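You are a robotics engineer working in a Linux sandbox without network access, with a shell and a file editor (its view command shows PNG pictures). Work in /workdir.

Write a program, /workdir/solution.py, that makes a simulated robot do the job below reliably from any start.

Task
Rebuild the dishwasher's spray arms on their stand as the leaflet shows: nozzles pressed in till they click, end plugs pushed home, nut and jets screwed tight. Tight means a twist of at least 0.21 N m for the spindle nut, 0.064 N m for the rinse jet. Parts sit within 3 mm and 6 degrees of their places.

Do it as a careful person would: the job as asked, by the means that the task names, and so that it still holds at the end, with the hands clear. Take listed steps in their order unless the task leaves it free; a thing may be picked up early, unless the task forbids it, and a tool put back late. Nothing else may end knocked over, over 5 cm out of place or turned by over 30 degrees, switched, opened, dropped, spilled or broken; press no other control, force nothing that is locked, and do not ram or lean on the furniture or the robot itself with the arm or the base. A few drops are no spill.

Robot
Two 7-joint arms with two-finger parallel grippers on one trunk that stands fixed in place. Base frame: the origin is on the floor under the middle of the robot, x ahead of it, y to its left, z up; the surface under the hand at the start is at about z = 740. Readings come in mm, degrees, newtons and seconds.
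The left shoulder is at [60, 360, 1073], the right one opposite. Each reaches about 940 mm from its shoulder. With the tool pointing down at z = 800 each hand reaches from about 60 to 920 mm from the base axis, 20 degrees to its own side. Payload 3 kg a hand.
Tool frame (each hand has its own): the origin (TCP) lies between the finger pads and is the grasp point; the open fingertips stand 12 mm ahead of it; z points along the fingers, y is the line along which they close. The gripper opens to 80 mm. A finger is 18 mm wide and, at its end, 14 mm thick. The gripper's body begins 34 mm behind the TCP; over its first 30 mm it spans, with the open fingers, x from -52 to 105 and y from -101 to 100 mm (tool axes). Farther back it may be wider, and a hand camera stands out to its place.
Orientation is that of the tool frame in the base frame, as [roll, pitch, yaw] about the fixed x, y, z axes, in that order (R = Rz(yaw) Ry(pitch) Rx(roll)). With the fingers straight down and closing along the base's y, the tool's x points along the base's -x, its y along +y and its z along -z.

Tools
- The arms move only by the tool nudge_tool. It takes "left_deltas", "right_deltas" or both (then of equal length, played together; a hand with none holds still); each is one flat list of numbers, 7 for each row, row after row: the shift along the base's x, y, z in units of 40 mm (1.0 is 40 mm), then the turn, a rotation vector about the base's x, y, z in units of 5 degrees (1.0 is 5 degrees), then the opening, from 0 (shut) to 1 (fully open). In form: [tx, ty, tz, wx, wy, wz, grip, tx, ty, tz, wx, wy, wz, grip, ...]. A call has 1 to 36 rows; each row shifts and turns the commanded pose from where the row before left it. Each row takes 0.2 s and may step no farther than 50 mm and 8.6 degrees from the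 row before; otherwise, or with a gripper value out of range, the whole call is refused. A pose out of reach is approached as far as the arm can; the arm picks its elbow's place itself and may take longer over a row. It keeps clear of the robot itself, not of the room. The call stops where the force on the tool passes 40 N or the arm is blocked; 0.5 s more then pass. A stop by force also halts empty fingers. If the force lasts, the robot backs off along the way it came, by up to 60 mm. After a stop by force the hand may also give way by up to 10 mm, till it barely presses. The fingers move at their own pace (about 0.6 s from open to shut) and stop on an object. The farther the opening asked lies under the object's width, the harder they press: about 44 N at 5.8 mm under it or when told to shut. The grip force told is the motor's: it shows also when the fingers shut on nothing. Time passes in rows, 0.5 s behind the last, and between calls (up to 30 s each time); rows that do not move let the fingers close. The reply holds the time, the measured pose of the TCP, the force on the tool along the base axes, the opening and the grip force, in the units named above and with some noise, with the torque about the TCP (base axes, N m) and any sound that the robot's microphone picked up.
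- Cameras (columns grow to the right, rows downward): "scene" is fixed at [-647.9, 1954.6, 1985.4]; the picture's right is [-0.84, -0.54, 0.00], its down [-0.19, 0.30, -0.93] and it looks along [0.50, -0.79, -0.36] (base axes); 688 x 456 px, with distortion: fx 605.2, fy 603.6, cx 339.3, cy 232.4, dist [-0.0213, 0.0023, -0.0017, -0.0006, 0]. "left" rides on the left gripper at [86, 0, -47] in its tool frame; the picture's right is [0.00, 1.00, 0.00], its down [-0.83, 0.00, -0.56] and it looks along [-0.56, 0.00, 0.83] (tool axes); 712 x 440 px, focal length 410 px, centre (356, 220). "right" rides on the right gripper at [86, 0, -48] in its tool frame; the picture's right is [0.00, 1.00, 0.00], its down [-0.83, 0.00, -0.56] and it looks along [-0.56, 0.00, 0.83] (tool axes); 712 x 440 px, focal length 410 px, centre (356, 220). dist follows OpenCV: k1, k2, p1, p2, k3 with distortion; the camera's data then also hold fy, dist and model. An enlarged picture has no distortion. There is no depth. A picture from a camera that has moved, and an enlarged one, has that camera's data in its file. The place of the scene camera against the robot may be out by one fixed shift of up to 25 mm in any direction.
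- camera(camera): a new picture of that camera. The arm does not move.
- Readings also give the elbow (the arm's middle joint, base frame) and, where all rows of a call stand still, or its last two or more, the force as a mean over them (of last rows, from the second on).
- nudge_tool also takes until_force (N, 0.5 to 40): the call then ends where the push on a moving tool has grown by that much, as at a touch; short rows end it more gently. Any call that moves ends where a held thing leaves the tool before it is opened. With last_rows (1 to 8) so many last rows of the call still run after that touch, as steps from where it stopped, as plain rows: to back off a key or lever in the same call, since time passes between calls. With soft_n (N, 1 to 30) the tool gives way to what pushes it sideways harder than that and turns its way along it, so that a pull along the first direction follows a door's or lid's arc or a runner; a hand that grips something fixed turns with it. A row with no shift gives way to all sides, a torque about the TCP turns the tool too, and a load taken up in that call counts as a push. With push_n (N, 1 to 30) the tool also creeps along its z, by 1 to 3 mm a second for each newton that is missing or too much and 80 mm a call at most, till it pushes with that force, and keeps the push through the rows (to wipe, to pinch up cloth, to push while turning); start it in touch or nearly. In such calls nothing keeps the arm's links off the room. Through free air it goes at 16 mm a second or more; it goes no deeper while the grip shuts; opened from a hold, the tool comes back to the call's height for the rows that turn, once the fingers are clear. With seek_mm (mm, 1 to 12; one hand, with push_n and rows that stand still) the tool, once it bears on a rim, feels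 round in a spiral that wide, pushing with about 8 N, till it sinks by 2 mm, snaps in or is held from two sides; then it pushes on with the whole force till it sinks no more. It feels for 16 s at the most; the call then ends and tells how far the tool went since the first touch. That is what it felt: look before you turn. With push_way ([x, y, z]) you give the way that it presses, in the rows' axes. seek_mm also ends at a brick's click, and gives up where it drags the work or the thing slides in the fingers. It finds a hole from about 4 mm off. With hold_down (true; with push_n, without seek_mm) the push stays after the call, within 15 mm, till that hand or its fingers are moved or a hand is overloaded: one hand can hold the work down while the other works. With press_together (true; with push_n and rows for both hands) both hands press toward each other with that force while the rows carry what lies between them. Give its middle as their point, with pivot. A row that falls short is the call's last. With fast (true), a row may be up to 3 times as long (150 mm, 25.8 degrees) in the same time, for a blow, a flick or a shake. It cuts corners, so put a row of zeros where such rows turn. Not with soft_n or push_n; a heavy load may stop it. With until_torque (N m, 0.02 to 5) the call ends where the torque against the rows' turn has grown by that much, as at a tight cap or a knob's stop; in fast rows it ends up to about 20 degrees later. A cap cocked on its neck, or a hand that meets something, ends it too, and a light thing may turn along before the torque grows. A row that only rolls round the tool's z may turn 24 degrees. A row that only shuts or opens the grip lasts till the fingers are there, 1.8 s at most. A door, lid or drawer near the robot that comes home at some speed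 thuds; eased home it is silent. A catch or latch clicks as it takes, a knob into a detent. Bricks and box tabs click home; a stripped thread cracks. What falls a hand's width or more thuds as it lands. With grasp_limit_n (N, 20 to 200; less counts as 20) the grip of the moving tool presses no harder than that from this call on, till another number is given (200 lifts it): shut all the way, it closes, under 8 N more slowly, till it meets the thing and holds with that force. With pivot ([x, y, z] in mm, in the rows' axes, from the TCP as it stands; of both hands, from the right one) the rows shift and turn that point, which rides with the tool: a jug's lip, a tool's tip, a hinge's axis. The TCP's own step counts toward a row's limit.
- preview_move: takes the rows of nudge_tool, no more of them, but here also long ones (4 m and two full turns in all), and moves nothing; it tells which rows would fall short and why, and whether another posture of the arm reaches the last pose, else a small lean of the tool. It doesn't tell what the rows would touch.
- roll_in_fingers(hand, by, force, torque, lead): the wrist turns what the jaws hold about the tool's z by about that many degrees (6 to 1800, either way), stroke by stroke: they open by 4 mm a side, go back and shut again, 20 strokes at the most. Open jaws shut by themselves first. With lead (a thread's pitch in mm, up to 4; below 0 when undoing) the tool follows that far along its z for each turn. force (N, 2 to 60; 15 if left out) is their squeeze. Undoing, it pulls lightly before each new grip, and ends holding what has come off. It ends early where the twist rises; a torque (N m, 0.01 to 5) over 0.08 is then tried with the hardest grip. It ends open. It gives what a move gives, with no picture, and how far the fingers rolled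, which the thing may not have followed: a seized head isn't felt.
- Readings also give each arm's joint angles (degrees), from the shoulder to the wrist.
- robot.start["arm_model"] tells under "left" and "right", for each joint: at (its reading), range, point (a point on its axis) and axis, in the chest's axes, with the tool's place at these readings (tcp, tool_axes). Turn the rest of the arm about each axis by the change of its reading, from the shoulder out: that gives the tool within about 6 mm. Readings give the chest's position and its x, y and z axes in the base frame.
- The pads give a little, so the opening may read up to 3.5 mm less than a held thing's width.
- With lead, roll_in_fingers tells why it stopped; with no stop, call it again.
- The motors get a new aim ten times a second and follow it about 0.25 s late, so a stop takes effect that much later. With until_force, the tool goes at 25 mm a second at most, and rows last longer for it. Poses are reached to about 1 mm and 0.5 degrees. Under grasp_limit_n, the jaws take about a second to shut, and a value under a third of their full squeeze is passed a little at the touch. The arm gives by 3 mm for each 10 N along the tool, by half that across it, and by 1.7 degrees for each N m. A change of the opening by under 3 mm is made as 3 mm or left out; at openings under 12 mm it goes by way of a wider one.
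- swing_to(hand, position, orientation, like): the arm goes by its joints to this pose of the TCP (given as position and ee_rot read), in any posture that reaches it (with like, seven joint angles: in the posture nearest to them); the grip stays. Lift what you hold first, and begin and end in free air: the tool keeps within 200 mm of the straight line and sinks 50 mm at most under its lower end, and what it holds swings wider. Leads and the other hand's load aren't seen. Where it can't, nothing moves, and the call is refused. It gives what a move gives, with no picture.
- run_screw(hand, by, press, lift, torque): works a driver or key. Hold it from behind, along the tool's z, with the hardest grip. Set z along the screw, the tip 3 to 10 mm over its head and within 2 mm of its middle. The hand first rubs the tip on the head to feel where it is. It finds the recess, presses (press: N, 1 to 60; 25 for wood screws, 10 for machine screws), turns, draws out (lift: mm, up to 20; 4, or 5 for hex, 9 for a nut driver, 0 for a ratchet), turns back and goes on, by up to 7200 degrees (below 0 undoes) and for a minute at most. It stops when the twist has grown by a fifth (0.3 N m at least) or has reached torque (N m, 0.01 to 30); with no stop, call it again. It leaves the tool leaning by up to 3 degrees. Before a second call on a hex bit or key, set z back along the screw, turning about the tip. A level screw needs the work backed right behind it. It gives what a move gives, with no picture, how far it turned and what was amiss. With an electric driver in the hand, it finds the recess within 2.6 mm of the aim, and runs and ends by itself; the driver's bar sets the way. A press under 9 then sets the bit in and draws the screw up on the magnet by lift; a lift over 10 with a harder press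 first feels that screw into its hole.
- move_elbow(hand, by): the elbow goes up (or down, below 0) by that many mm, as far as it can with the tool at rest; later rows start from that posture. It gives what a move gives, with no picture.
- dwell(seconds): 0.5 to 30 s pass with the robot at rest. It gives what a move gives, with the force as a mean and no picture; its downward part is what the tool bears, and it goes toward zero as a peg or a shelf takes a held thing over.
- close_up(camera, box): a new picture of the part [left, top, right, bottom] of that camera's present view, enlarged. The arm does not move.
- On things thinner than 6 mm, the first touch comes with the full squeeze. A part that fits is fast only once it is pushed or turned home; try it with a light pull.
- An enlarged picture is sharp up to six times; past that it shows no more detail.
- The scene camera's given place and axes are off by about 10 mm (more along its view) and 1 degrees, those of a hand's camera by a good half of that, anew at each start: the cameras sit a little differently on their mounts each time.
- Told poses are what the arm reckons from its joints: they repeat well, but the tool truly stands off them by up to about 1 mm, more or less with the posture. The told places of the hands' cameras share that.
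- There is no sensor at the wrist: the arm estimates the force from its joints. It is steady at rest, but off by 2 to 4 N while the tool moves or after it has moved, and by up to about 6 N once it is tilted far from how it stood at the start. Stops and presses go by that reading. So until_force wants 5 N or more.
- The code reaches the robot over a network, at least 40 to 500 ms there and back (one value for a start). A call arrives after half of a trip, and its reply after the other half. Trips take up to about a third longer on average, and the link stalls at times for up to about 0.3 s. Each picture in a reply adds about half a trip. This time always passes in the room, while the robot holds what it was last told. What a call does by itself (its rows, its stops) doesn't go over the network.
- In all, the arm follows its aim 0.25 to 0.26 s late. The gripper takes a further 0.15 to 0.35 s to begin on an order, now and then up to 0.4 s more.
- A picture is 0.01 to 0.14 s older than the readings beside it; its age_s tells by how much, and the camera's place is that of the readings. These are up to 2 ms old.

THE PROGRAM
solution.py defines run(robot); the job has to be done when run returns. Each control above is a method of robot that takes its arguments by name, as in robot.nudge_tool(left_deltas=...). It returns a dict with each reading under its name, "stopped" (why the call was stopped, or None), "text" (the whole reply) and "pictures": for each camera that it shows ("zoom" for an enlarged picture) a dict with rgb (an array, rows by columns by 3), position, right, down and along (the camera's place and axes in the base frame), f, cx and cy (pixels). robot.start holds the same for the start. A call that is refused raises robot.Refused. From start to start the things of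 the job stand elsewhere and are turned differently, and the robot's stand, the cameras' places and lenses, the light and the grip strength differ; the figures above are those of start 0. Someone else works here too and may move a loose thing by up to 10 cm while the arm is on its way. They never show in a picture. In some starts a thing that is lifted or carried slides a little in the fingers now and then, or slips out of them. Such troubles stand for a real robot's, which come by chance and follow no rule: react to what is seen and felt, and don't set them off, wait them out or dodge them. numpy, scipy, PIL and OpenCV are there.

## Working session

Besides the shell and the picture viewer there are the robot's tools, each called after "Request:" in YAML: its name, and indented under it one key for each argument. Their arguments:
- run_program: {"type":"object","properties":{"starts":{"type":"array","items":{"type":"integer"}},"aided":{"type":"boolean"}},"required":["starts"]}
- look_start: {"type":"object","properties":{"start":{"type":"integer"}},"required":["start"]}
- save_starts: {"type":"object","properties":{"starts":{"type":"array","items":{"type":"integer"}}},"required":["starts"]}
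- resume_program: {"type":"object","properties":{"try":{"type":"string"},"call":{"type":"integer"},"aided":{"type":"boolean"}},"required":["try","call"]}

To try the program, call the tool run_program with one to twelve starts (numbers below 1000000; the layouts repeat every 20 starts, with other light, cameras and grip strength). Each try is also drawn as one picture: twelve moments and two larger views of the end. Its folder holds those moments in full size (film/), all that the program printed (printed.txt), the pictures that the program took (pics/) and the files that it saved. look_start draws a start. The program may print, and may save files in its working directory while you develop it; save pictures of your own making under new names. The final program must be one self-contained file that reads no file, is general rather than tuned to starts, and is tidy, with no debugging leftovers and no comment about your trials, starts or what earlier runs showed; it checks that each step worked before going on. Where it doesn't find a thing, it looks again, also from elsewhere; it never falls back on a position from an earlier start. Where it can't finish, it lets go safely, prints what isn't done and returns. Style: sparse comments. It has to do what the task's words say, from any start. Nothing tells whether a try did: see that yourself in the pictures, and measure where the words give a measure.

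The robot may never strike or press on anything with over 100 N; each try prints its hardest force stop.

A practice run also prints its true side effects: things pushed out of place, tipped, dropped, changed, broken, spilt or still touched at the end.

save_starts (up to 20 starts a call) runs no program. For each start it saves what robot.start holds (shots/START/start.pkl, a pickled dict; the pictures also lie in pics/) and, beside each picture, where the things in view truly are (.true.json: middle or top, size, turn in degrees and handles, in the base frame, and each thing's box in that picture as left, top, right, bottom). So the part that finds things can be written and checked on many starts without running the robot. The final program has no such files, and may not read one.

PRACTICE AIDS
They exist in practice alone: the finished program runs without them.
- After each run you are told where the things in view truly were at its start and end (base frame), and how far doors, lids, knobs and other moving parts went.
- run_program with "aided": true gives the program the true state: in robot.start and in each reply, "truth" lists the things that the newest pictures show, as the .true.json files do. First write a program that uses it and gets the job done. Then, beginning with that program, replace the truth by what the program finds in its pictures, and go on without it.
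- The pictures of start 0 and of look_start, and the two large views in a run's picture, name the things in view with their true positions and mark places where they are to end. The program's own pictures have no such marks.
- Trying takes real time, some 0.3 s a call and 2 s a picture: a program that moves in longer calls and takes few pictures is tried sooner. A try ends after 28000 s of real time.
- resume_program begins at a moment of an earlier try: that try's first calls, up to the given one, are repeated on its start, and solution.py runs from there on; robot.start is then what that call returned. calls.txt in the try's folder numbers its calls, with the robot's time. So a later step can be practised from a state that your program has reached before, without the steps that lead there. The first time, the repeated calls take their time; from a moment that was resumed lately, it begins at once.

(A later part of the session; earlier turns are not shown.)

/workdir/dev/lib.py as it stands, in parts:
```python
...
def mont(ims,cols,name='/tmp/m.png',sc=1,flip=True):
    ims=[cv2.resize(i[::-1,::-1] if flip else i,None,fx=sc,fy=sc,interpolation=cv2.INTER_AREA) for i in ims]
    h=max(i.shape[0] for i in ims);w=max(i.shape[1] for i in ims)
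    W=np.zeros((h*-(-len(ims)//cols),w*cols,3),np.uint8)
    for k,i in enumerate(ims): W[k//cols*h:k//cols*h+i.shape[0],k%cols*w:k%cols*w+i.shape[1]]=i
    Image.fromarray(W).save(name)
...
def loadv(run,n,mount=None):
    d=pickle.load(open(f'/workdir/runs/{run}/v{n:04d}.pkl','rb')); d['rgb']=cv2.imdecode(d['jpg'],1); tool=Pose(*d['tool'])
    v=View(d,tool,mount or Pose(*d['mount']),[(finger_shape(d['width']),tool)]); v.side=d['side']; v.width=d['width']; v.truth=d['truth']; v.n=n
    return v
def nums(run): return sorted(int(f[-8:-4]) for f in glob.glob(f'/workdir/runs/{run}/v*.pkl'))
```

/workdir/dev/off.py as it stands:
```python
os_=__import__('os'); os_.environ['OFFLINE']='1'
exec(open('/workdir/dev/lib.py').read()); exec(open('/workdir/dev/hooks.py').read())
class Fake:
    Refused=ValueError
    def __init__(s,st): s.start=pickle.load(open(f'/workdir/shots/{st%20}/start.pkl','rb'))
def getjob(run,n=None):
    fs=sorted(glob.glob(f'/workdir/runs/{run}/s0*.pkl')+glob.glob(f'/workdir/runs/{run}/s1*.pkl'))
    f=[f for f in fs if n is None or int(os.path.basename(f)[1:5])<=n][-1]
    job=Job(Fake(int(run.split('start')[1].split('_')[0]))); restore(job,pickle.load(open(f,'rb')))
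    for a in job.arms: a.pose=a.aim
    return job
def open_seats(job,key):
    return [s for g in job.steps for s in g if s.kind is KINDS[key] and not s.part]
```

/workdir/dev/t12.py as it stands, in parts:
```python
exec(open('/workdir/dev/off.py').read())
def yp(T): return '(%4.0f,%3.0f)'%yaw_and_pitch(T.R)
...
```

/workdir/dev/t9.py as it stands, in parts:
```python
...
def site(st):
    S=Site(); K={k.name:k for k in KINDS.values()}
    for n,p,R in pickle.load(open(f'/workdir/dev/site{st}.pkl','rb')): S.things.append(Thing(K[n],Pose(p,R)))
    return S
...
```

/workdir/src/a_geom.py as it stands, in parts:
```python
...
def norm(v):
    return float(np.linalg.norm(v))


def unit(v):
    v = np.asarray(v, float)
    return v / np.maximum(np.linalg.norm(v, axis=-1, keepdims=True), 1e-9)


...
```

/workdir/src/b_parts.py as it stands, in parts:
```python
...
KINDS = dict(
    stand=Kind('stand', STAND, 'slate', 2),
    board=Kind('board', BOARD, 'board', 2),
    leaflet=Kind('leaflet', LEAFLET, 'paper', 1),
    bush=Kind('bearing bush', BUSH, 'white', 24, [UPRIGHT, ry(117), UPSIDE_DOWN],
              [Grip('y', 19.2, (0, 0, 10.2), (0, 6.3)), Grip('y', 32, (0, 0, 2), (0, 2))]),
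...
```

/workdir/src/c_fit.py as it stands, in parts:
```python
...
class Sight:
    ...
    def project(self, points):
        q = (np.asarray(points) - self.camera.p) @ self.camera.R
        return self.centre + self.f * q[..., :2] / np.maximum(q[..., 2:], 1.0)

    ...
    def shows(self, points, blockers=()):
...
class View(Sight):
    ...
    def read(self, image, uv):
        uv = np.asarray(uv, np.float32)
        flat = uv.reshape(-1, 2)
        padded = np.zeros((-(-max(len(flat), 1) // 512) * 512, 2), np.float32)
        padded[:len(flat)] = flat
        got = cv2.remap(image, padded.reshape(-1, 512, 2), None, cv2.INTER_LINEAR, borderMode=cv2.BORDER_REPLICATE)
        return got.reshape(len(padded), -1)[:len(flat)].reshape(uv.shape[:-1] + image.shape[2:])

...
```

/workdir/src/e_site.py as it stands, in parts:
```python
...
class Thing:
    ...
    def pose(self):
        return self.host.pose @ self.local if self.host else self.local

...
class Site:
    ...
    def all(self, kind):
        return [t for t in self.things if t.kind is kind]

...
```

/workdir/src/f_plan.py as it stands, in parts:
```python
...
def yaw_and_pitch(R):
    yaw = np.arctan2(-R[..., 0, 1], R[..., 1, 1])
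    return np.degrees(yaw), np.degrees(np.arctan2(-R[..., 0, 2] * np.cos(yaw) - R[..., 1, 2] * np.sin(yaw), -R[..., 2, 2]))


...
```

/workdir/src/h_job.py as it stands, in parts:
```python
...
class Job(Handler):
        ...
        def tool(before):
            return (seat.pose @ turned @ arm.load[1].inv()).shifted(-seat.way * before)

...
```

View /workdir/start0/pics/000_scene.png

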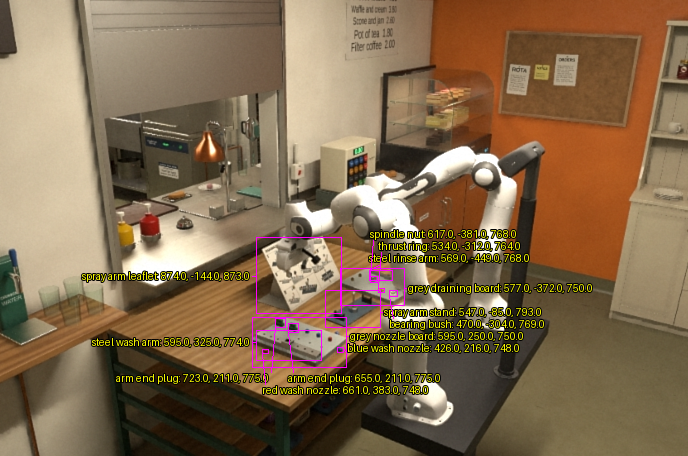

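```bash
cd /workdir; ls runs | tail -12; ls shots; ls shots/0 shots/0/pics; cat dev/lib.py | head -60; cat dev/lg dev/ev dev/vw.py
```

```text
023_start14
024_start14
025_start0
025_start1
025_start10
025_start2
025_start3
025_start4
025_start5
025_start6
025_start7
025_start8
0
1
10
11
12
13
14
15
16
17
18
19
2
3
4
5
6
7
8
9
shots/0:
pics
start.pkl

shots/0/pics:
000_left.json
000_left.png
000_left.true.json
000_right.json
000_right.png
000_right.true.json
000_scene.json
000_scene.png
000_scene.true.json
import glob,pickle,json,sys,os,time
import numpy as np, cv2
from PIL import Image
np.set_printoptions(suppress=True,linewidth=220,precision=2)
for f in sorted(glob.glob('/workdir/src/*.py')): exec(compile(open(f).read(),f,'exec'))
def draw(view,items,sc=1,blockers=()):
    im=cv2.resize(view.rgb,None,fx=sc,fy=sc,interpolation=cv2.INTER_CUBIC).copy()
    for shape,pose in items:
        P,T=view.outline(shape,pose,blockers,spacing=4)
        for u in view.project(pose(P)):
            cv2.circle(im,tuple(int(round(x*16)) for x in (u+.5)*sc-.5),12,(0,255,255) if 1 else 0,-1,cv2.LINE_AA,4)
    return im
def mont(ims,cols,name='/tmp/m.png',sc=1,flip=True):
    ims=[cv2.resize(i[::-1,::-1] if flip else i,None,fx=sc,fy=sc,interpolation=cv2.INTER_AREA) for i in ims]
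    h=max(i.shape[0] for i in ims);w=max(i.shape[1] for i in ims)
    W=np.zeros((h*-(-len(ims)//cols),w*cols,3),np.uint8)
    for k,i in enumerate(ims): W[k//cols*h:k//cols*h+i.shape[0],k%cols*w:k%cols*w+i.shape[1]]=i
    Image.fromarray(W).save(name)
from scipy.spatial import cKDTree
def told(pic):
    C=np.array([pic['right'],pic['down'],pic['along']]).T
    return Pose(pic['position'],Rotation.from_matrix(C).as_matrix())@MOUNT.inv()
def tune(make,params,free,obs,reaches=(1.5,1,.6,.4,.3),slack=(5,5,5,2,2,2),blockers=()):
    """obs: list of [views, pose]; refits poses and params in turn-free joint ICP"""
    params=dict(params)
    for reach in reaches:
        S=make(**params); J=[];R=[];W=[]
        n=len(free); N=n+6*len(obs)
        Ss=[make(**{**params,k:params[k]+.05}) for k in free]
        for i,(views,pose) in enumerate(obs):
            for v in views:
                m=Match(v,S,pose,max(1.3,reach*v.scale(pose.p)),blockers)
                if len(m.points)==0: continue
                j=np.zeros((len(m.points),N)); r=m.misses(pose)
                for a,e in enumerate(np.eye(6)): j[:,n+6*i+a]=(m.misses(pose.nudged(.01*e))-r)/.01
                uv=v.project(pose(m.points))
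                for a,s2 in enumerate(Ss):
                    P,T=v.outline(s2,pose,blockers); u2,n2=v.normals(pose(P),T@pose.R.T)
                    d,k=cKDTree(np.c_[P]).query(m.points)
                    j[:,a]=np.where(d<.15,np.sum((u2[k]-uv)*m.normal,1)/.05,0)
                J.append(j);R.append(r);W.append((m.weight/m.reach/(1+(r/m.reach)**2))**2)
        J=np.vstack(J);R=np.concatenate(R);W=np.concatenate(W)
        pr=np.r_[np.ones(n)/4,np.tile(1/np.maximum(np.array(slack,float),1e-3)**2,len(obs))]
        H=J.T@(J*W[:,None])+np.diag(pr); x=-np.linalg.solve(H,J.T@(W*R))
        for a,k in enumerate(free): params[k]+=x[a]
        for i,o in enumerate(obs): o[1]=o[1].nudged(x[n+6*i:n+6*i+6])
    sd=np.sqrt(np.diag(np.linalg.inv(H)))
    print({k:(round(float(params[k]),2),round(float(sd[a]),2)) for a,k in enumerate(free)})
    return params
def loadv(run,n,mount=None):
    d=pickle.load(open(f'/workdir/runs/{run}/v{n:04d}.pkl','rb')); d['rgb']=cv2.imdecode(d['jpg'],1); tool=Pose(*d['tool'])
    v=View(d,tool,mount or Pose(*d['mount']),[(finger_shape(d['width']),tool)]); v.side=d['side']; v.width=d['width']; v.truth=d['truth']; v.n=n
    return v
def nums(run): return sorted(int(f[-8:-4]) for f in glob.glob(f'/workdir/runs/{run}/v*.pkl'))
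#!/bin/bash
# lg run [from-call] : log without plain moves
awk -v from=${2:-0} '{n=substr($1,2)+0} /^\[/{on=(n>=from)} on' /workdir/runs/$1/log.txt | grep -v "  \. nudge_tool {'[a-z]*_deltas': [0-9]*} .*[0-9]\]\( head pan.*\)\?$" | grep -v "preview_move.*reach.*every\|^    [~^ ]*$" | sed 's/ head pan, tilt: \[[^]]*\]//; s/np.float64//g; s/array//g' | cut -c1-${W:-260}
#!/usr/bin/env python3
# ev run : jumps of things in the truth, slips, troubles
import sys,glob,pickle,re,numpy as np
for run in sys.argv[1:]:
    print('==',run)
    for l in open(f'/workdir/runs/{run}/log.txt',errors='ignore'):
        m=re.match(r'\[(\d+) (\d+)s\]',l)
        if not m: continue
        if 'left the tool' in l and 'TROUBLE' not in l or 'thud' in l or 'passed its limit' in l and 'TROUBLE' not in l:
            print(' ',m[0],re.sub(r' F\[.*?\] T\[.*?\]','',l[len(m[0]):].strip())[:230])
        elif 'found ' in l and 'TROUBLE' not in l and int(m[1])>60: print(' ',l.strip()[:120])
exec(open('/workdir/dev/lib.py').read())
run=sys.argv[1]; cols=int(sys.argv[2]); sc=float(sys.argv[3]); ns=nums(run)
sel=[]
for a in sys.argv[4:]:
    if '-' in a: lo,hi=map(int,a.split('-')); sel+=[n for n in ns if lo<=n<=hi]
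    else: sel.append(int(a))
try: D=pickle.load(open(f'/workdir/runs/{run}/draw.pkl','rb'))
except Exception: D=[]
K={k.name:k for k in KINDS.values()}; ims=[]
for n in sel:
    v=loadv(run,n); im=draw(v,[(K[d[1]].shape,Pose(d[2],d[3])) for d in D if d[0]==n and not os.environ.get('RAW')])[::-1,::-1].copy()
    cv2.putText(im,str(n),(8,425),0,1.1,(255,255,0),2); ims.append(im)
mont(ims,cols,sc=sc,flip=False)
```

```bash
cd /workdir; python3 - <<'E'
import json
for s in range(20):
    T={}
    for c in ('scene','left','right'):
        d=json.load(open(f'shots/{s}/pics/000_{c}.true.json'))
        if s==0 and c=='scene': print(json.dumps(d)[:600])
        for t in (d if isinstance(d,list) else d['things']):
            T[(t['name'],tuple(t.get('centre',t.get('top'))))]=t
    print(s,' | '.join(f"{n.split()[-2][:4]}{n.split()[-1][:3]} {c[0]:.0f},{c[1]:.0f} y{t['yaw']:.0f}" for (n,c),t in T.items() if any(k in n for k in('stand','board','leaflet'))), ' LYING', [(round(c[0]),round(c[1])) for (n,c),t in T.items() if 'wash nozzle' in n and c[2]<755])
E
```

```text
{"time_s": 0.0, "things": [{"name": "spray arm stand", "centre": [547.0, -85.0, 793.0], "size": [260.0, 110.0, 107.0], "yaw": -95.0, "tilt": 0, "foot_top_z": [740.0, 847.0], "box": [325, 290, 380, 327]}, {"name": "bearing bush", "centre": [470.0, -304.0, 769.0], "size": [32.0, 32.0, 18.0], "yaw": -97.0, "tilt": 0, "foot_top_z": [760.0, 778.0], "box": [389, 290, 397, 296]}, {"name": "steel wash arm", "centre": [595.0, 325.0, 774.0], "size": [290.0, 36.0, 28.0], "yaw": 0.0, "tilt": 0, "foot_top_z": [760.0, 788.0], "box": [256, 330, 321, 360]}, {"name": "steel rinse arm", "centre": [569.0, -449.0
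0 armsta 547,-85 y-95 | nozzboa 595,250 y-90 | draiboa 577,-372 y-97 | armlea 874,-144 y-89  LYING [(426, 216), (661, 383)]
1 armsta 583,-46 y-38  LYING [(456, 144), (423, 237)]
2 armsta 674,-88 y174  LYING [(473, 195), (500, 165), (547, 122)]
3 armsta 484,77 y81  LYING [(518, 477), (362, 345)]
4 armsta 635,44 y10  LYING [(499, 168), (543, 424), (414, 234)]
5 armsta 685,-92 y-111  LYING [(505, 110), (475, 227), (620, 376)]
6 armsta 595,-25 y9  LYING [(402, 362)]
7 armsta 582,-94 y-13  LYING [(425, 312), (600, 172), (500, 176)]
8 armsta 626,66 y-165  LYING [(472, 344), (467, 369), (561, 527), (683, 280), (514, 279)]
9 armsta 603,-69 y-118  LYING [(449, 126), (533, 128), (581, 126), (425, 279)]
10 armsta 550,97 y52  LYING [(459, 317), (442, 273), (600, 319), (499, 578)]
11 armsta 577,-27 y29  LYING [(543, 173), (391, 351), (395, 253)]
12 armsta 515,-7 y-38  LYING [(375, 241), (445, 175), (483, 425), (510, 172), (372, 294)]
13 armsta 605,5 y175 | nozzboa 627,244 y-94  LYING [(667, 120), (596, 123), (462, 234)]
14 armsta 638,28 y-78  LYING [(543, 213)]
15 armsta 551,-64 y11  LYING [(543, 397), (408, 280), (455, 132), (414, 224)]
16 armsta 446,-14 y15  LYING [(286, 284), (380, 186), (488, 211)]
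17 armsta 583,-65 y-21  LYING [(527, 175), (375, 224), (552, 420), (495, 122)]
18 armsta 552,-31 y-107  LYING [(379, 304)]
19 armsta 487,-52 y17  LYING [(328, 140), (523, 327), (482, 54), (338, 77), (428, 318)]
```

```bash
cd /workdir; python3 - <<'E'
import pickle,numpy as np
np.set_printoptions(suppress=True,precision=1,linewidth=200)
d=pickle.load(open('shots/0/start.pkl','rb'))
for k,v in d['arm_model'].items():
    print(k); 
    for a,b in v.items(): print('  ',a,b)
E
tail -30 runs/025_start3/log.txt | cut -c1-330
```

```text
left
   at [10.54, 11.33, 5.07, 110.28, -1.18, 58.41, 16.06]
   range [[-164.0, 164.0], [-99.0, 99.0], [-164.0, 164.0], [6.0, 174.0], [-164.0, 164.0], [-33.0, 179.0], [-209.0, 119.0]]
   point [[60.0, 360.0, 0.0], [60.0, 360.0, 0.0], [121.0, 348.7, 309.8], [198.9, 326.7, 293.7], [555.2, 225.5, 163.0], [555.2, 225.5, 163.0], [639.8, 201.0, 56.1]]
   axis [[0.0, 0.0, -1.0], [0.1829, 0.9831, 0.0], [-0.1931, 0.0359, -0.9805], [0.2674, 0.9634, -0.0174], [-0.8186, 0.2367, 0.5233], [0.2778, 0.9606, 0.0002], [-0.0006, 0.0, 1.0]]
   slides [False, False, False, False, False, False, False]
   tcp [639.9, 201.0, -43.9]
   tool_axes [[-1.0, 0.0012, -0.0006], [0.0012, 1.0, 0.0], [0.0006, 0.0, -1.0]]
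right
   at [9.09, -6.72, 5.64, 129.25, 0.78, 57.47, 14.29]
   range [[-164.0, 164.0], [-99.0, 99.0], [-164.0, 164.0], [6.0, 174.0], [-164.0, 164.0], [-33.0, 179.0], [-209.0, 119.0]]
   point [[60.0, -360.0, 0.0], [60.0, -360.0, 0.0], [23.5, -365.8, 313.8], [102.7, -345.0, 323.4], [459.1, -253.1, 186.3], [459.1, -253.1, 186.3], [544.4, -231.5, 79.2]]
   axis [[0.0, 0.0, 1.0], [-0.1579, 0.9874, 0.0], [-0.1155, -0.0185, 0.9931], [-0.2536, 0.9672, -0.0115], [0.8168, 0.2078, -0.5382], [-0.2466, 0.9691, -0.0001], [-0.0005, -0.0002, -1.0]]
   slides [False, False, False, False, False, False, False]
   tcp [544.3, -231.5, -20.8]
   tool_axes [[-1.0, 0.0003, 0.0005], [0.0003, 1.0, -0.0002], [-0.0005, -0.0002, -1.0]]
[546 918s]   . nudge_tool {'left_deltas': 12} [719.8, 479.9, 1060.0] [179.8, -0.1, -180.0] F[-0.6, 1.4, 0.3] T[-0.32, -0.07, -0.17] w79.9 g0.0 q[-32, 24, 27, 90, -12, 69, -3] stops so far: 1, the hardest at 40 N
[548 921s]   . nudge_tool {'left_deltas': 10} [719.4, 199.7, 1060.2] [179.9, 10.0, 180.0] F[0.4, 0.7, 0.4] T[-0.02, 0.08, -0.16] w79.9 g0.1 q[-15, 21, 33, 98, -17, 55, 24] stops so far: 1, the hardest at 40 N
[549 921s] sight 545 board [1.04 0.32 0.   0.   0.   0.09] 0.7
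[549 921s] sight 545 end plug [1.38 0.58 0.   0.   0.   2.25] 0.78
[549 921s] sight 545 end plug [1.47 0.81 0.   0.   0.   2.58] 0.71
[549 921s] sight 529 thrust ring [-0.24  0.11 -0.    0.    0.    0.  ] 0.74
[549 921s] sight 533 rinse jet [-0.25 -0.93  0.01  0.    0.    3.72] 0.51
[549 921s] sight 533 rinse arm [-0.03 -0.4  -0.    0.    0.    0.04] 0.77
[549 921s] sight 529 square coupling [-0.28 -0.14 -0.03  0.    0.    0.01] 0.81
[549 921s] sight 533 spindle nut [0.33 0.13 0.   0.   0.   0.  ] 0.6
[549 921s] TROUBLE could not find the red nozzle
[550 931s]   . nudge_tool {'right_deltas': 2} [399.7, -479.2, 1050.0] [-179.8, 0.0, -179.9] F[-0.8, 0.9, 0.0] T[-0.05, 0.08, -0.01] w79.9 g0.0 q[-18, -32, -2, 153, -1, 59, -18] stops so far: 1, the hardest at 40 N
[551 932s]   . nudge_tool {'left_deltas': 2} [719.4, 199.9, 1060.2] [179.9, 10.0, 180.0] F[0.4, 0.8, 0.5] T[-0.01, 0.08, -0.17] w79.9 g0.1 q[-15, 21, 33, 98, -17, 55, 24] stops so far: 1, the hardest at 40 N
[551 932s] Traceback (most recent call last):
  File "solution.py", line 1972, in run
    for seats in job.steps: job.do_step(seats)
                            ~~~~~~~~~~~^^^^^^^
  File "solution.py", line 1860, in do_step
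    self.fit_one([seat for seat in seats if not seat.part])
    ~~~~~~~~~~~~^^^^^^^^^^^^^^^^^^^^^^^^^^^^^^^^^^^^^^^^^^^
  File "solution.py", line 1839, in fit_one
    self.search(thing)
    ~~~~~~~~~~~^^^^^^^
  File "solution.py", line 1431, in search
    raise Trouble(f'could not find the {thing.name}')
<run_path>.Trouble: could not find the red nozzle

[552 933s]   . nudge_tool {'left_deltas': 2} [719.4, 199.9, 1060.2] [179.9, 10.0, 180.0] F[0.5, 0.7, 0.6] T[-0.01, 0.07, -0.15] w79.9 g0.0 q[-15, 21, 33, 98, -17, 55, 24] stops so far: 1, the hardest at 40 N
[553 936s]   . nudge_tool {'left_deltas': 12} [399.8, 480.3, 1049.2] [-179.9, 0.2, 179.9] F[0.7, 0.8, -0.5] T[-0.28, -0.1, -0.22] w79.9 g0.1 q[-33, -33, 13, 153, 8, 59, -26] stops so far: 1, the hardest at 40 N
[553 936s] UNDONE ['red nozzle', 'end plug', 'end plug', 'square coupling', 'rinse arm', 'thrust ring', 'spindle nut', 'rinse jet', 'rinse jet']
```

```bash
cd /workdir; for s in 0 1 2 3 4 5 6 7 8 10; do echo "== $s"; dev/lg 025_start$s | grep -E "plan .*nozzle|advance|inspect .*nozzle|load .*nozzle|poke|TROUBLE" | awk '/plan/{p=$0; next} /load/{l=$0; next} /advance/{ if(p!=""){ if (p ~ /[-\[ ](38|45|52)\.\]/) {on=1; print p; print l} else on=0; p=""} } on' | cut -c1-170 | head -24; done
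```

```text
== 0
== 1
== 2
== 3
[121 236s] plan blue nozzle left 5.3 final [660.  110.  748.5] [-90.  45.] [491.23 125.28 791.67] [-54. -45.] [-6.89  0.   12.39] 17.0 7.0
[138 262s] load 138 blue nozzle [-0.01 -0.03 -0.03  0.    0.    0.  ] 0.81 15.5
[146 271s] advance 1 8 True 5.8 [ 0.4 -0.5  1.4] False
[147 274s] advance -2 13 True 2.1 [-0.5 -0.2 -0.9] False
[152 277s] inspect 152 blue nozzle [ 0.24 -0.15  2.01 -0.15  0.07 -0.  ] 2.0 0.73 0.53
[157 285s] inspect 157 blue nozzle [ 0.08 -0.14  1.83 -0.    0.04  0.  ] 1.8 0.68 0.75
[160 292s] poke [ 0.36 -0.35 25.86] [-1.2  0.5  1.2] True
[164 295s] inspect 164 blue nozzle [ 0.02 -0.04 -0.26  0.11  0.08 -0.  ] -0.3 0.69 0.59
[411 705s] plan red nozzle left 8.2 final [661.19 117.74 748.49] [123.  52.] [501.   192.51 791.84] [-68. -38.] [-8.71  0.   12.74] 17.0 7.0
[429 737s] load 429 red nozzle [ 0.01  0.01 -0.03 -0.   -0.   -0.  ] 0.79 15.5
[437 746s] advance 1 8 True 5.7 [ 0.1 -0.9  1.9] False
[438 748s] advance -2 13 True 3.5 [0.6 0.  1.8] False
[443 752s] inspect 443 red nozzle [-0.25 -0.09  4.39 -0.01  0.4   0.  ] 4.4 0.32 0.71
[447 757s] inspect 447 red nozzle [-0.41  0.26 -1.63 -0.12 -0.2   0.  ] -1.6 0.37 0.96
[451 761s] inspect 451 red nozzle [-0.45  0.3   1.   -0.1  -0.16  0.  ] 1.0 0.23 0.86
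[455 767s] inspect 455 red nozzle [-0.49  0.06 -0.04  0.01 -0.31  0.  ] -0.0 0.27 0.65
[455 767s] TROUBLE the red nozzle is not in its place
[463 783s] TROUBLE the right arm did not get through (stopped in row 22 (right hand): the force on the tool passed its limit at 40 N (the readings are from after the stop
== 4
[155 307s] plan blue nozzle left 5.2 final [675.   370.   768.82] [60. 45.] [681.62  53.66 791.86] [-109.  -45.] [-6.89  0.   12.39] 17.0 7.0
[171 334s] load 171 blue nozzle [-0.02 -0.06  0.02 -0.   -0.    0.  ] 0.76 15.3
[176 341s] advance 1 8 True 5.9 [0.2 0.5 1.9] False
[177 343s] advance -2 13 False 3.4 [-3.4  1.  13. ] False
[182 347s] inspect 182 blue nozzle [ 0.23 -0.04  4.09  0.09 -0.08  0.  ] 4.1 0.46 0.68
[187 355s] inspect 187 blue nozzle [ 0.14 -0.06  1.99  0.19  0.06  0.  ] 2.0 0.3 0.8
[191 359s] inspect 191 blue nozzle [ 0.14 -0.1   8.41  0.23  0.1  -0.  ] 8.4 0.43 0.9
[194 366s] poke [ 1.34 -1.3  31.32] [ 1.3 -1.9  1.6] False
[195 370s] poke [ 4.04 -1.7  31.12] [-0.3 -1.3  5.2] False
[199 373s] inspect 199 blue nozzle [ 0.05 -0.39  7.55  0.23 -0.23  0.  ] 7.5 0.45 0.73
[199 373s] TROUBLE the blue nozzle did not click
[207 382s] inspect 207 blue nozzle [-0.1  -0.21  8.35  0.36 -0.13 -0.  ] 8.4 0.45 0.76
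[210 389s] poke [ 3.02 -1.81 32.34] [ 1.1 -1.6  3.1] False
[211 393s] poke [ 7.72 -5.41 31.74] [ 0.5 -1.3  2.7] False
[215 396s] inspect 215 blue nozzle [ 0.05 -0.23  5.1   0.07  0.02  0.  ] 5.1 0.35 0.34
[219 398s] inspect 219 blue nozzle [ 0.28 -0.23  8.64  0.14  0.19 -0.  ] 8.6 0.32 0.34
[223 402s] inspect 223 blue nozzle [ 0.12 -0.05  8.5   0.06 -0.01 -0.  ] 8.5 0.23 0.12
[227 409s] inspect 227 blue nozzle [ 0.07 -0.29  8.62 -0.02  0.17  0.  ] 8.6 0.28 0.21
[227 409s] TROUBLE the blue nozzle is not in its place
[256 479s] TROUBLE the blue nozzle did not go on
[265 504s] TROUBLE found no way to take the blue nozzle
[267 511s] TROUBLE found no way to take the blue nozzle
[269 515s] TROUBLE found no way to take the blue nozzle
[271 520s] TROUBLE found no way to take the blue nozzle
== 5
[134 289s] plan blue nozzle left 5.2 final [545.    0.  748.5] [60. 45.] [715.27 -16.1  792.07] [-97. -45.] [-6.89  0.   12.39] 17.0 7.0
[154 329s] load 154 blue nozzle [ 0.08  0.04 -0.04 -0.   -0.    0.  ] 0.79 15.4
[160 338s] advance 1 8 True 6.0 [-0.7 -0.3  1.2] False
[161 341s] advance -2 13 False 3.2 [-3.6  0.6 12.4] False
[166 345s] inspect 166 blue nozzle [-0.61 -0.    4.93  0.02 -0.07  0.  ] 4.9 0.31 0.64
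[170 351s] inspect 170 blue nozzle [ 0.34  0.66 -1.52 -0.24  0.1  -0.  ] -1.5 0.26 0.86
[174 357s] inspect 174 blue nozzle [-0.34  0.33  2.99 -0.05 -0.07 -0.  ] 3.0 0.16 0.93
[178 364s] inspect 178 blue nozzle [-0.35  0.27 -1.58 -0.15 -0.26 -0.  ] -1.6 0.29 0.72
[178 364s] TROUBLE the blue nozzle is not in its place
[206 414s] TROUBLE the right arm did not get through (out of reach)
== 6
[245 468s] plan red nozzle left 5.4 final [495.   435.   768.44] [90. 45.] [481.19 -43.52 790.81] [-141.  -45.] [-6.89  0.   12.39] 17.0 7.0
[266 511s] load 266 red nozzle [ 0.01 -0.06  0.05  0.    0.   -0.  ] 0.78 15.7
[274 524s] advance 1 8 True 6.3 [-1.6  1.2  2.8] False
[275 526s] advance -2 13 True 2.3 [-0.7  1.7  1.9] False
[280 530s] inspect 280 red nozzle [ 0.27 -0.06  2.6  -0.32  0.69 -0.  ] 2.6 0.79 0.89
[285 539s] inspect 285 red nozzle [-0.2  -0.1   2.07  0.11  0.07 -0.  ] 2.1 0.77 0.86
[288 548s] poke [ 0.26 -0.52 26.17] [-0.1  0.2  3.5] True
[292 551s] inspect 292 red nozzle [-0.09 -0.17 -0.6   0.37 -0.2   0.  ] -0.6 0.76 0.86
[297 567s] TROUBLE the right arm did not get through (stopped in row 23 (right hand): the force on the tool passed its limit at 40 N (the readings are from after the stop
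== 7
[196 446s] plan blue nozzle left 5.5 final [600.   75.  748.5] [60. 45.] [501.79 -76.27 792.18] [-103.  -45.] [-6.89  0.   12.39] 17.0 7.0
[213 476s] load 213 blue nozzle [ 0.04  0.01 -0.03 -0.   -0.    0.  ] 0.77 15.4
[218 483s] advance 1 8 True 4.7 [-0.7  0.3 -0.3] False
[219 485s] advance -2 13 True 3.5 [-0.1  0.6  0.6] False
[224 489s] inspect 224 blue nozzle [ 0.02 -0.29  3.81 -0.05 -0.09  0.  ] 3.8 0.76 0.84
[229 496s] inspect 229 blue nozzle [ 0.09 -0.24  3.35  0.1  -0.04  0.  ] 3.4 0.74 0.89
[232 504s] poke [ 1.04 -0.68 25.79] [-1.9 -1.1  3.2] True
[236 507s] inspect 236 blue nozzle [ 0.04 -0.09 -0.26  0.19 -0.13  0.  ] -0.3 0.68 0.89
[304 612s] plan blue nozzle left 10.5 final [416.28 261.16 748.5 ] [-150.   52.] [535.88 -85.03 792.17] [  2. -37.] [-8.71  0.   12.74] 17.0 7.0
[324 652s] load 324 blue nozzle [ 0.04 -0.05 -0.04  0.    0.    0.  ] 0.72 15.4
[332 663s] advance 1 8 True 5.3 [ 0.3 -0.8  1.2] False
[333 665s] advance -2 13 False 3.0 [-0.6  2.2 10.4] False
[338 669s] inspect 338 blue nozzle [-0.06  0.02  1.96  0.08 -0.1  -0.  ] 2.0 0.45 0.43
[345 683s] inspect 345 blue nozzle [ 0.22 -0.46  1.29  0.45 -0.    0.  ] 1.3 0.45 0.94
[348 690s] poke [ 3.68  0.73 25.64] [-0.5  1.1  4. ] True
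[352 694s] inspect 352 blue nozzle [ 0.59 -0.11 -0.19  0.04 -0.16  0.  ] -0.2 0.68 0.92
[360 714s] plan red nozzle left 6.1 final [499.19 179.4  748.5 ] [-70.  45.] [467.7  -70.05 792.15] [-163.  -45.] [-7.81  0.   13.31] 17.0 3.0
[376 746s] load 376 red nozzle [ 0.03 -0.08  0.02 -0.   -0.   -0.  ] 0.75 15.4
[384 757s] advance 1 8 True 5.7 [-3.5 -0.5  2.3] False
[385 760s] advance -2 13 True 2.1 [-3.6 -0.5 -1.1] False
[390 764s] inspect 390 red nozzle [-0.42 -0.15  1.78  0.49 -0.22 -0.  ] 1.8 0.75 0.91
[395 771s] inspect 395 red nozzle [-0.27 -0.1   1.11  0.47 -0.15 -0.  ] 1.1 0.74 0.82
[398 778s] poke [ 0.05 -0.79 25.71] [-2.   0.8  1.3] True
[402 781s] inspect 402 red nozzle [-0.29 -0.04 -0.67  0.12 -0.21  0.  ] -0.7 0.73 0.87
== 8
[237 601s] plan blue nozzle left 5.2 final [535.   455.   768.26] [60. 45.] [669.92  76.73 790.98] [-106.  -45.] [-6.89  0.   12.39] 17.0 7.0
[252 632s] load 252 blue nozzle [ 0.02  0.05  0.01 -0.    0.   -0.  ] 0.8 15.4
[260 646s] advance 1 8 True 5.7 [ 0.7 -0.6  0.5] False
[261 649s] advance -2 13 True 3.3 [ 1.  -0.5  0.3] False
[266 654s] inspect 266 blue nozzle [0.25 0.05 2.94 0.12 0.11 0.  ] 2.9 0.41 0.76
[270 661s] inspect 270 blue nozzle [-0.16 -1.06  8.46  0.15 -0.43 -0.  ] 8.5 0.4 0.88
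[274 668s] inspect 274 blue nozzle [ 0.13 -0.38 -1.57  0.22 -0.01  0.  ] -1.6 0.21 0.92
[278 676s] inspect 278 blue nozzle [ 0.07  0.09  5.94 -0.02  0.16 -0.  ] 5.9 0.26 0.91
[278 676s] TROUBLE the blue nozzle is not in its place
[287 700s] TROUBLE the right arm did not get through (stopped in row 34 (right hand): the force on the tool passed its limit at 40 N (the readings are from after the stop
[292 706s] TROUBLE the right arm did not get through (stopped in row 3 (right hand): the force on the tool passed its limit at 40 N (the readings are from after the stop)
[297 712s] TROUBLE the right arm did not get through (stopped in row 3 (right hand): the force on the tool passed its limit at 40 N (the readings are from after the stop)
[315 753s] TROUBLE the right arm did not get through (stopped in row 34 (left hand): the force on the tool passed its limit at 43 N (the readings are from after the stop)
== 10
[231 559s] plan blue nozzle left 5.3 final [690.    5.  748.5] [90. 45.] [600.89 161.95 791.87] [-98. -45.] [-6.89  0.   12.39] 17.0 7.0
[252 602s] load 252 blue nozzle [ 0.02  0.01 -0.07  0.   -0.    0.  ] 0.75 15.7
[259 612s] advance 1 8 True 6.0 [-2.   2.2  4.3] False
[260 615s] advance -2 13 True 2.7 [-1.5  2.4  2.1] False
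[265 619s] inspect 265 blue nozzle [ 0.15 -0.12  2.86 -0.11  0.11 -0.  ] 2.9 0.73 0.69
[270 626s] inspect 270 blue nozzle [ 0.03 -0.21  2.36  0.28 -0.04  0.  ] 2.4 0.71 0.91
[273 634s] poke [ 0.4  -0.63 25.66] [0.6 0.4 2. ] True
[277 637s] inspect 277 blue nozzle [ 0.03 -0.24 -0.55  0.34 -0.17 -0.  ] -0.6 0.7 0.87
[294 672s] TROUBLE the left arm did not get through (out of reach)
```

```bash
cd /workdir; p(){ awk -v a=$2 -v b=$3 '{n=substr($1,2)+0} /^\[/{on=(n>=a&&n<=b)} on' runs/025_start$1/log.txt | grep -v "sight\|hyp" | sed 's/ head pan, tilt: \[[^]]*\]//; s/ q\[[^]]*\]//' | cut -c1-250; echo; }; p 4 175 179; p 5 159 163; p 8 259 263; p 3 436 440;  p 3 145 149; p 6 273 277
```

```text
[175 338s]   . nudge_tool {'left_deltas': 4} [683.9, 59.3, 814.1] [179.9, 44.9, 70.2] F[-0.8, 0.4, 0.6] T[0.06, -0.02, 0.29] w15.5 g43.2
[175 338s] over [ 0.31 -0.11 -0.12  0.07 -0.18 -0.09] [-0.8  0.4  0.6]
[176 341s]   . nudge_tool {'left_deltas': 8, 'until_force': 8} [684.0, 59.3, 810.1] [179.9, 44.9, 70.2] F[0.2, 0.5, 1.9] T[0.0, 0.13, 0.21] w15.5 g42.9 stopped in row 8 (left hand): the force on the tool changed by as much as was asked; the commanded
[176 341s] advance 1 8 True 5.9 [0.2 0.5 1.9] False
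[177 343s]   . nudge_tool {'left_deltas': 7, 'until_force': 13} [684.2, 59.5, 807.6] [179.8, 45.1, 70.0] F[-3.4, 1.0, 13.0] T[0.0, 0.18, 0.18] w15.5 g43.2
[177 343s] advance -2 13 False 3.4 [-3.4  1.  13. ] False
[178 344s]   . nudge_tool {'left_deltas': 2} [684.3, 59.5, 807.8] [-179.8, 45.2, 70.4] F[-0.2, -0.1, 0.1] T[-0.03, 0.09, 0.27] w15.5 g42.9
[179 346s]   . nudge_tool {'left_deltas': 2} [684.3, 59.6, 807.7] [-179.8, 45.2, 70.4] F[0.0, 0.1, -0.6] T[-0.05, 0.09, 0.28] w22.4 g0.0

[159 336s]   . nudge_tool {'left_deltas': 3} [716.0, -9.3, 815.0] [179.9, 45.2, 83.2] F[-0.2, 1.1, -0.9] T[-0.4, 0.0, 0.08] w15.4 g31.2
[159 336s] over [ 0.04 -0.03  0.22 -0.22 -0.02 -0.24] [-0.2  1.1 -0.9]
[160 338s]   . nudge_tool {'left_deltas': 8, 'until_force': 8} [716.2, -9.5, 810.8] [179.9, 45.2, 83.2] F[-0.7, -0.3, 1.2] T[-0.25, -0.03, 0.12] w15.4 g30.8 stopped in row 8 (left hand): the force on the tool changed by as much as was asked; the comm
[160 338s] advance 1 8 True 6.0 [-0.7 -0.3  1.2] False
[161 341s]   . nudge_tool {'left_deltas': 7, 'until_force': 13} [716.2, -9.1, 807.9] [179.7, 45.4, 83.0] F[-3.6, 0.6, 12.4] T[-0.27, 0.04, 0.05] w15.4 g31.2
[161 341s] advance -2 13 False 3.2 [-3.6  0.6 12.4] False
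[162 342s]   . nudge_tool {'left_deltas': 2} [716.2, -9.1, 807.9] [179.7, 45.5, 83.0] F[-0.9, -0.6, 3.0] T[-0.21, -0.01, 0.08] w15.4 g31.3
[163 343s]   . nudge_tool {'left_deltas': 2} [716.2, -8.9, 807.5] [179.7, 45.5, 83.0] F[-0.3, -0.2, 0.2] T[-0.14, -0.04, 0.08] w22.4 g0.0

[259 643s]   . nudge_tool {'left_deltas': 3} [672.9, 84.1, 814.7] [-179.1, 44.6, 74.9] F[1.0, 0.1, -1.1] T[0.13, 0.23, -0.04] w15.4 g43.7
[259 643s] over [ 0.81 -0.44  0.86  0.32  0.42 -0.05] [ 1.   0.1 -1.1]
[260 646s]   . nudge_tool {'left_deltas': 9, 'until_force': 8} [673.2, 84.1, 809.5] [-179.1, 44.7, 74.9] F[0.7, -0.6, 0.5] T[0.03, 0.29, -0.11] w15.4 g43.6 stopped in row 9 (left hand): the force on the tool changed by as much as was asked; the comma
[260 646s] advance 1 8 True 5.7 [ 0.7 -0.6  0.5] False
[261 649s]   . nudge_tool {'left_deltas': 7, 'until_force': 13} [673.3, 84.4, 807.1] [-179.1, 44.7, 74.9] F[1.0, -0.5, 0.3] T[0.1, 0.28, 0.05] w15.4 g44.1 stopped in row 7 (left hand): the force on the tool changed by as much as was asked; the comman
[261 649s] advance -2 13 True 3.3 [ 1.  -0.5  0.3] False
[262 650s]   . nudge_tool {'left_deltas': 2} [673.3, 84.4, 807.1] [-179.1, 44.7, 74.9] F[0.7, 0.0, 0.3] T[0.12, 0.28, 0.04] w15.4 g43.8
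[263 652s]   . nudge_tool {'left_deltas': 2} [673.3, 84.4, 807.1] [-179.1, 44.7, 74.9] F[0.9, -0.1, -0.8] T[0.13, 0.28, 0.05] w22.4 g0.0

[436 744s]   . nudge_tool {'left_deltas': 3} [498.0, 200.5, 814.2] [179.7, 37.9, 111.5] F[-0.7, -0.9, 0.7] T[0.09, -0.05, -0.2] w15.5 g29.9
[436 744s] over [ 0.03  0.11  0.06 -0.2  -0.36 -0.19] [-0.7 -0.9  0.7]
[437 746s]   . nudge_tool {'left_deltas': 8, 'until_force': 8} [498.3, 200.7, 809.8] [179.7, 37.9, 111.5] F[0.1, -0.9, 1.9] T[-0.17, 0.06, -0.28] w15.5 g30.0 stopped in row 8 (left hand): the force on the tool changed by as much as was asked; the com
[437 746s] advance 1 8 True 5.7 [ 0.1 -0.9  1.9] False
[438 748s]   . nudge_tool {'left_deltas': 7, 'until_force': 13} [498.2, 201.0, 807.6] [179.7, 37.9, 111.5] F[0.6, 0.0, 1.8] T[-0.08, -0.24, -0.24] w15.5 g29.2 stopped in row 7 (left hand): the force on the tool changed by as much as was asked; the co
[438 748s] advance -2 13 True 3.5 [0.6 0.  1.8] False
[439 749s]   . nudge_tool {'left_deltas': 2} [498.2, 201.0, 807.6] [179.7, 37.9, 111.5] F[0.6, -0.1, 0.9] T[-0.07, -0.27, -0.22] w15.5 g29.9
[440 750s]   . nudge_tool {'left_deltas': 2} [498.0, 201.0, 807.2] [179.7, 37.9, 111.6] F[0.1, -0.9, 2.4] T[-0.13, 0.02, -0.21] w22.5 g0.1

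[145 269s]   . nudge_tool {'left_deltas': 3} [488.2, 129.9, 815.1] [-179.9, 45.0, 126.7] F[-0.3, -0.2, -1.4] T[-0.07, -0.07, -0.25] w15.5 g29.7
[145 269s] over [-0.03 -0.21  0.37  0.04  0.06  0.12] [-0.3 -0.2 -1.4]
[146 271s]   . nudge_tool {'left_deltas': 8, 'until_force': 8} [488.0, 129.9, 810.5] [-180.0, 45.2, 126.6] F[0.4, -0.5, 1.4] T[-0.07, -0.02, -0.14] w15.5 g30.1 stopped in row 8 (left hand): the force on the tool changed by as much as was asked; the c
[146 271s] advance 1 8 True 5.8 [ 0.4 -0.5  1.4] False
[147 274s]   . nudge_tool {'left_deltas': 7, 'until_force': 13} [487.8, 130.1, 806.8] [180.0, 45.5, 126.7] F[-0.5, -0.2, -0.9] T[0.05, -0.02, -0.23] w15.5 g30.4 stopped in row 7 (left hand): the force on the tool changed by as much as was asked; the 
[147 274s] advance -2 13 True 2.1 [-0.5 -0.2 -0.9] False
[148 275s]   . nudge_tool {'left_deltas': 2} [487.8, 130.0, 806.8] [180.0, 45.4, 126.6] F[-0.2, -0.2, -1.4] T[0.07, -0.02, -0.24] w15.5 g29.8
[149 276s]   . nudge_tool {'left_deltas': 2} [487.8, 129.9, 806.9] [180.0, 45.4, 126.6] F[-0.2, -1.0, -1.5] T[0.04, -0.04, -0.21] w22.5 g0.1

[273 521s]   . nudge_tool {'left_deltas': 3} [486.4, -39.1, 814.0] [-179.9, 45.0, 38.9] F[-0.1, 1.3, 0.2] T[-0.03, 0.18, 0.03] w15.7 g23.1
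[273 521s] over [-0.03  0.57  0.31  0.07 -0.06  0.17] [-0.1  1.3  0.2]
[274 524s]   . nudge_tool {'left_deltas': 8, 'until_force': 8} [486.5, -39.3, 810.0] [-179.9, 45.1, 38.8] F[-1.6, 1.2, 2.8] T[0.0, 0.22, 0.11] w15.7 g22.9 stopped in row 7 (left hand): the force on the tool changed by as much as was asked; the comman
[274 524s] advance 1 8 True 6.3 [-1.6  1.2  2.8] False
[275 526s]   . nudge_tool {'left_deltas': 7, 'until_force': 13} [486.7, -39.0, 806.0] [180.0, 45.3, 38.7] F[-0.7, 1.7, 1.9] T[0.04, 0.11, 0.02] w15.7 g22.9 stopped in row 7 (left hand): the force on the tool changed by as much as was asked; the comma
[275 526s] advance -2 13 True 2.3 [-0.7  1.7  1.9] False
[276 527s]   . nudge_tool {'left_deltas': 2} [486.7, -39.1, 806.0] [180.0, 45.3, 38.7] F[-0.8, 2.0, 1.4] T[0.0, 0.09, 0.07] w15.7 g23.3
[277 529s]   . nudge_tool {'left_deltas': 2} [486.7, -39.1, 806.0] [180.0, 45.3, 38.7] F[-0.6, 1.5, 1.3] T[0.01, 0.12, 0.0] w22.7 g0.0
```

```bash
cd /workdir; cat > /tmp/a.py <<'E'
exec(open('/workdir/dev/lib.py').read())
ims=[]
for s,n in ((4,182),(5,166),(8,266),(3,443),(7,338),(3,152)):
    v=loadv(f'025_start{s}',n); ims.append(v.rgb)
    print(s,[(t['centre'],t['tilt'],t['yaw']) for t in v.truth if 'wash nozzle' in t['name'] and t['centre'][2]>785], yaw_and_pitch(v.tool.R))
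mont(ims,3,sc=0.6)
E
python3 /tmp/a.py
```

```text
4 [([683.0, 52.0, 800.0], 9, 63.0)] (np.float64(-109.7142443974148), np.float64(-45.13246109286171))
5 [([715.0, -13.0, 799.0], 15, 65.0)] (np.float64(-96.75455760483685), np.float64(-45.463978761215856))
8 [([673.0, 77.0, 800.0], 14, -62.0)] (np.float64(-105.70045142350396), np.float64(-44.64862083486914))
3 [([477.0, 31.0, 795.0], 0, -98.0), ([492.0, 126.0, 795.0], 0, 141.0), ([472.0, -2.0, 795.0], 0, -53.0), ([497.0, 160.0, 795.0], 0, -128.0), ([500.0, 194.0, 800.0], 13, 157.0)] (np.float64(-68.29848926102198), np.float64(-37.96843285034612))
7 [([534.0, -85.0, 799.0], 11, 43.0), ([502.0, -77.0, 795.0], 0, 93.0), ([662.0, -114.0, 795.0], 0, -89.0), ([629.0, -106.0, 795.0], 0, -88.0)] (np.float64(2.1820548478171), np.float64(-37.682523156807356))
3 [([492.0, 124.0, 798.0], 0, 141.0)] (np.float64(-53.427695056064316), np.float64(-45.52422568770655))
```

View /tmp/m.png

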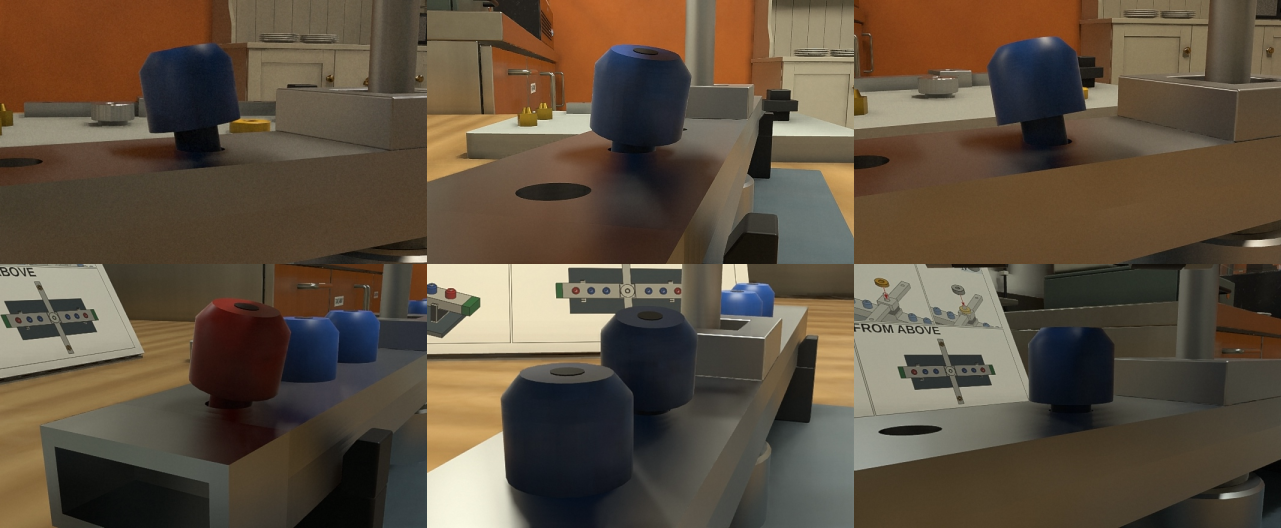

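```bash
cd /workdir; cat > dev/leaf.py <<'E'
exec(open('/workdir/dev/off.py').read())
ims=[]
for run in sys.argv[1:]:
    job=getjob(run); L=job.site.all(KINDS['leaflet'])[0]
    if not L.pose: print(run,'no leaflet'); continue
    u,v=np.meshgrid(np.linspace(210,-210,420),np.linspace(1,0,282))
    P=L.pose(np.dstack([-96.5*(1-v),u,265*v]))
    best=np.zeros(P.shape[:2]); im=np.zeros(P.shape[:2]+(3,),np.uint8)
    n=L.pose.R@unit((-265,0,96.5))
    for k in nums(run)[:150]:
        V=loadv(run,k)
        if V.f>411: continue
        d=V.camera.p-P; r=np.linalg.norm(d,axis=2)
        w=V.shows(P.reshape(-1,3)).reshape(P.shape[:2])*(d@n/r)/r**2*((P-V.camera.p)@V.camera.R[:,2]>30)
        m=w>best*1.2; best[m]=w[m]; im[m]=V.read(V.rgb,V.project(P))[m]
    cv2.putText(im,run.split('_')[1],(300,20),0,.7,(255,0,0),2); ims.append(im)
mont(ims,4,flip=False)
E
python3 dev/leaf.py 025_start{0,1,2,3,4,5,6,7,8,10}
```

```text
(no output)
```

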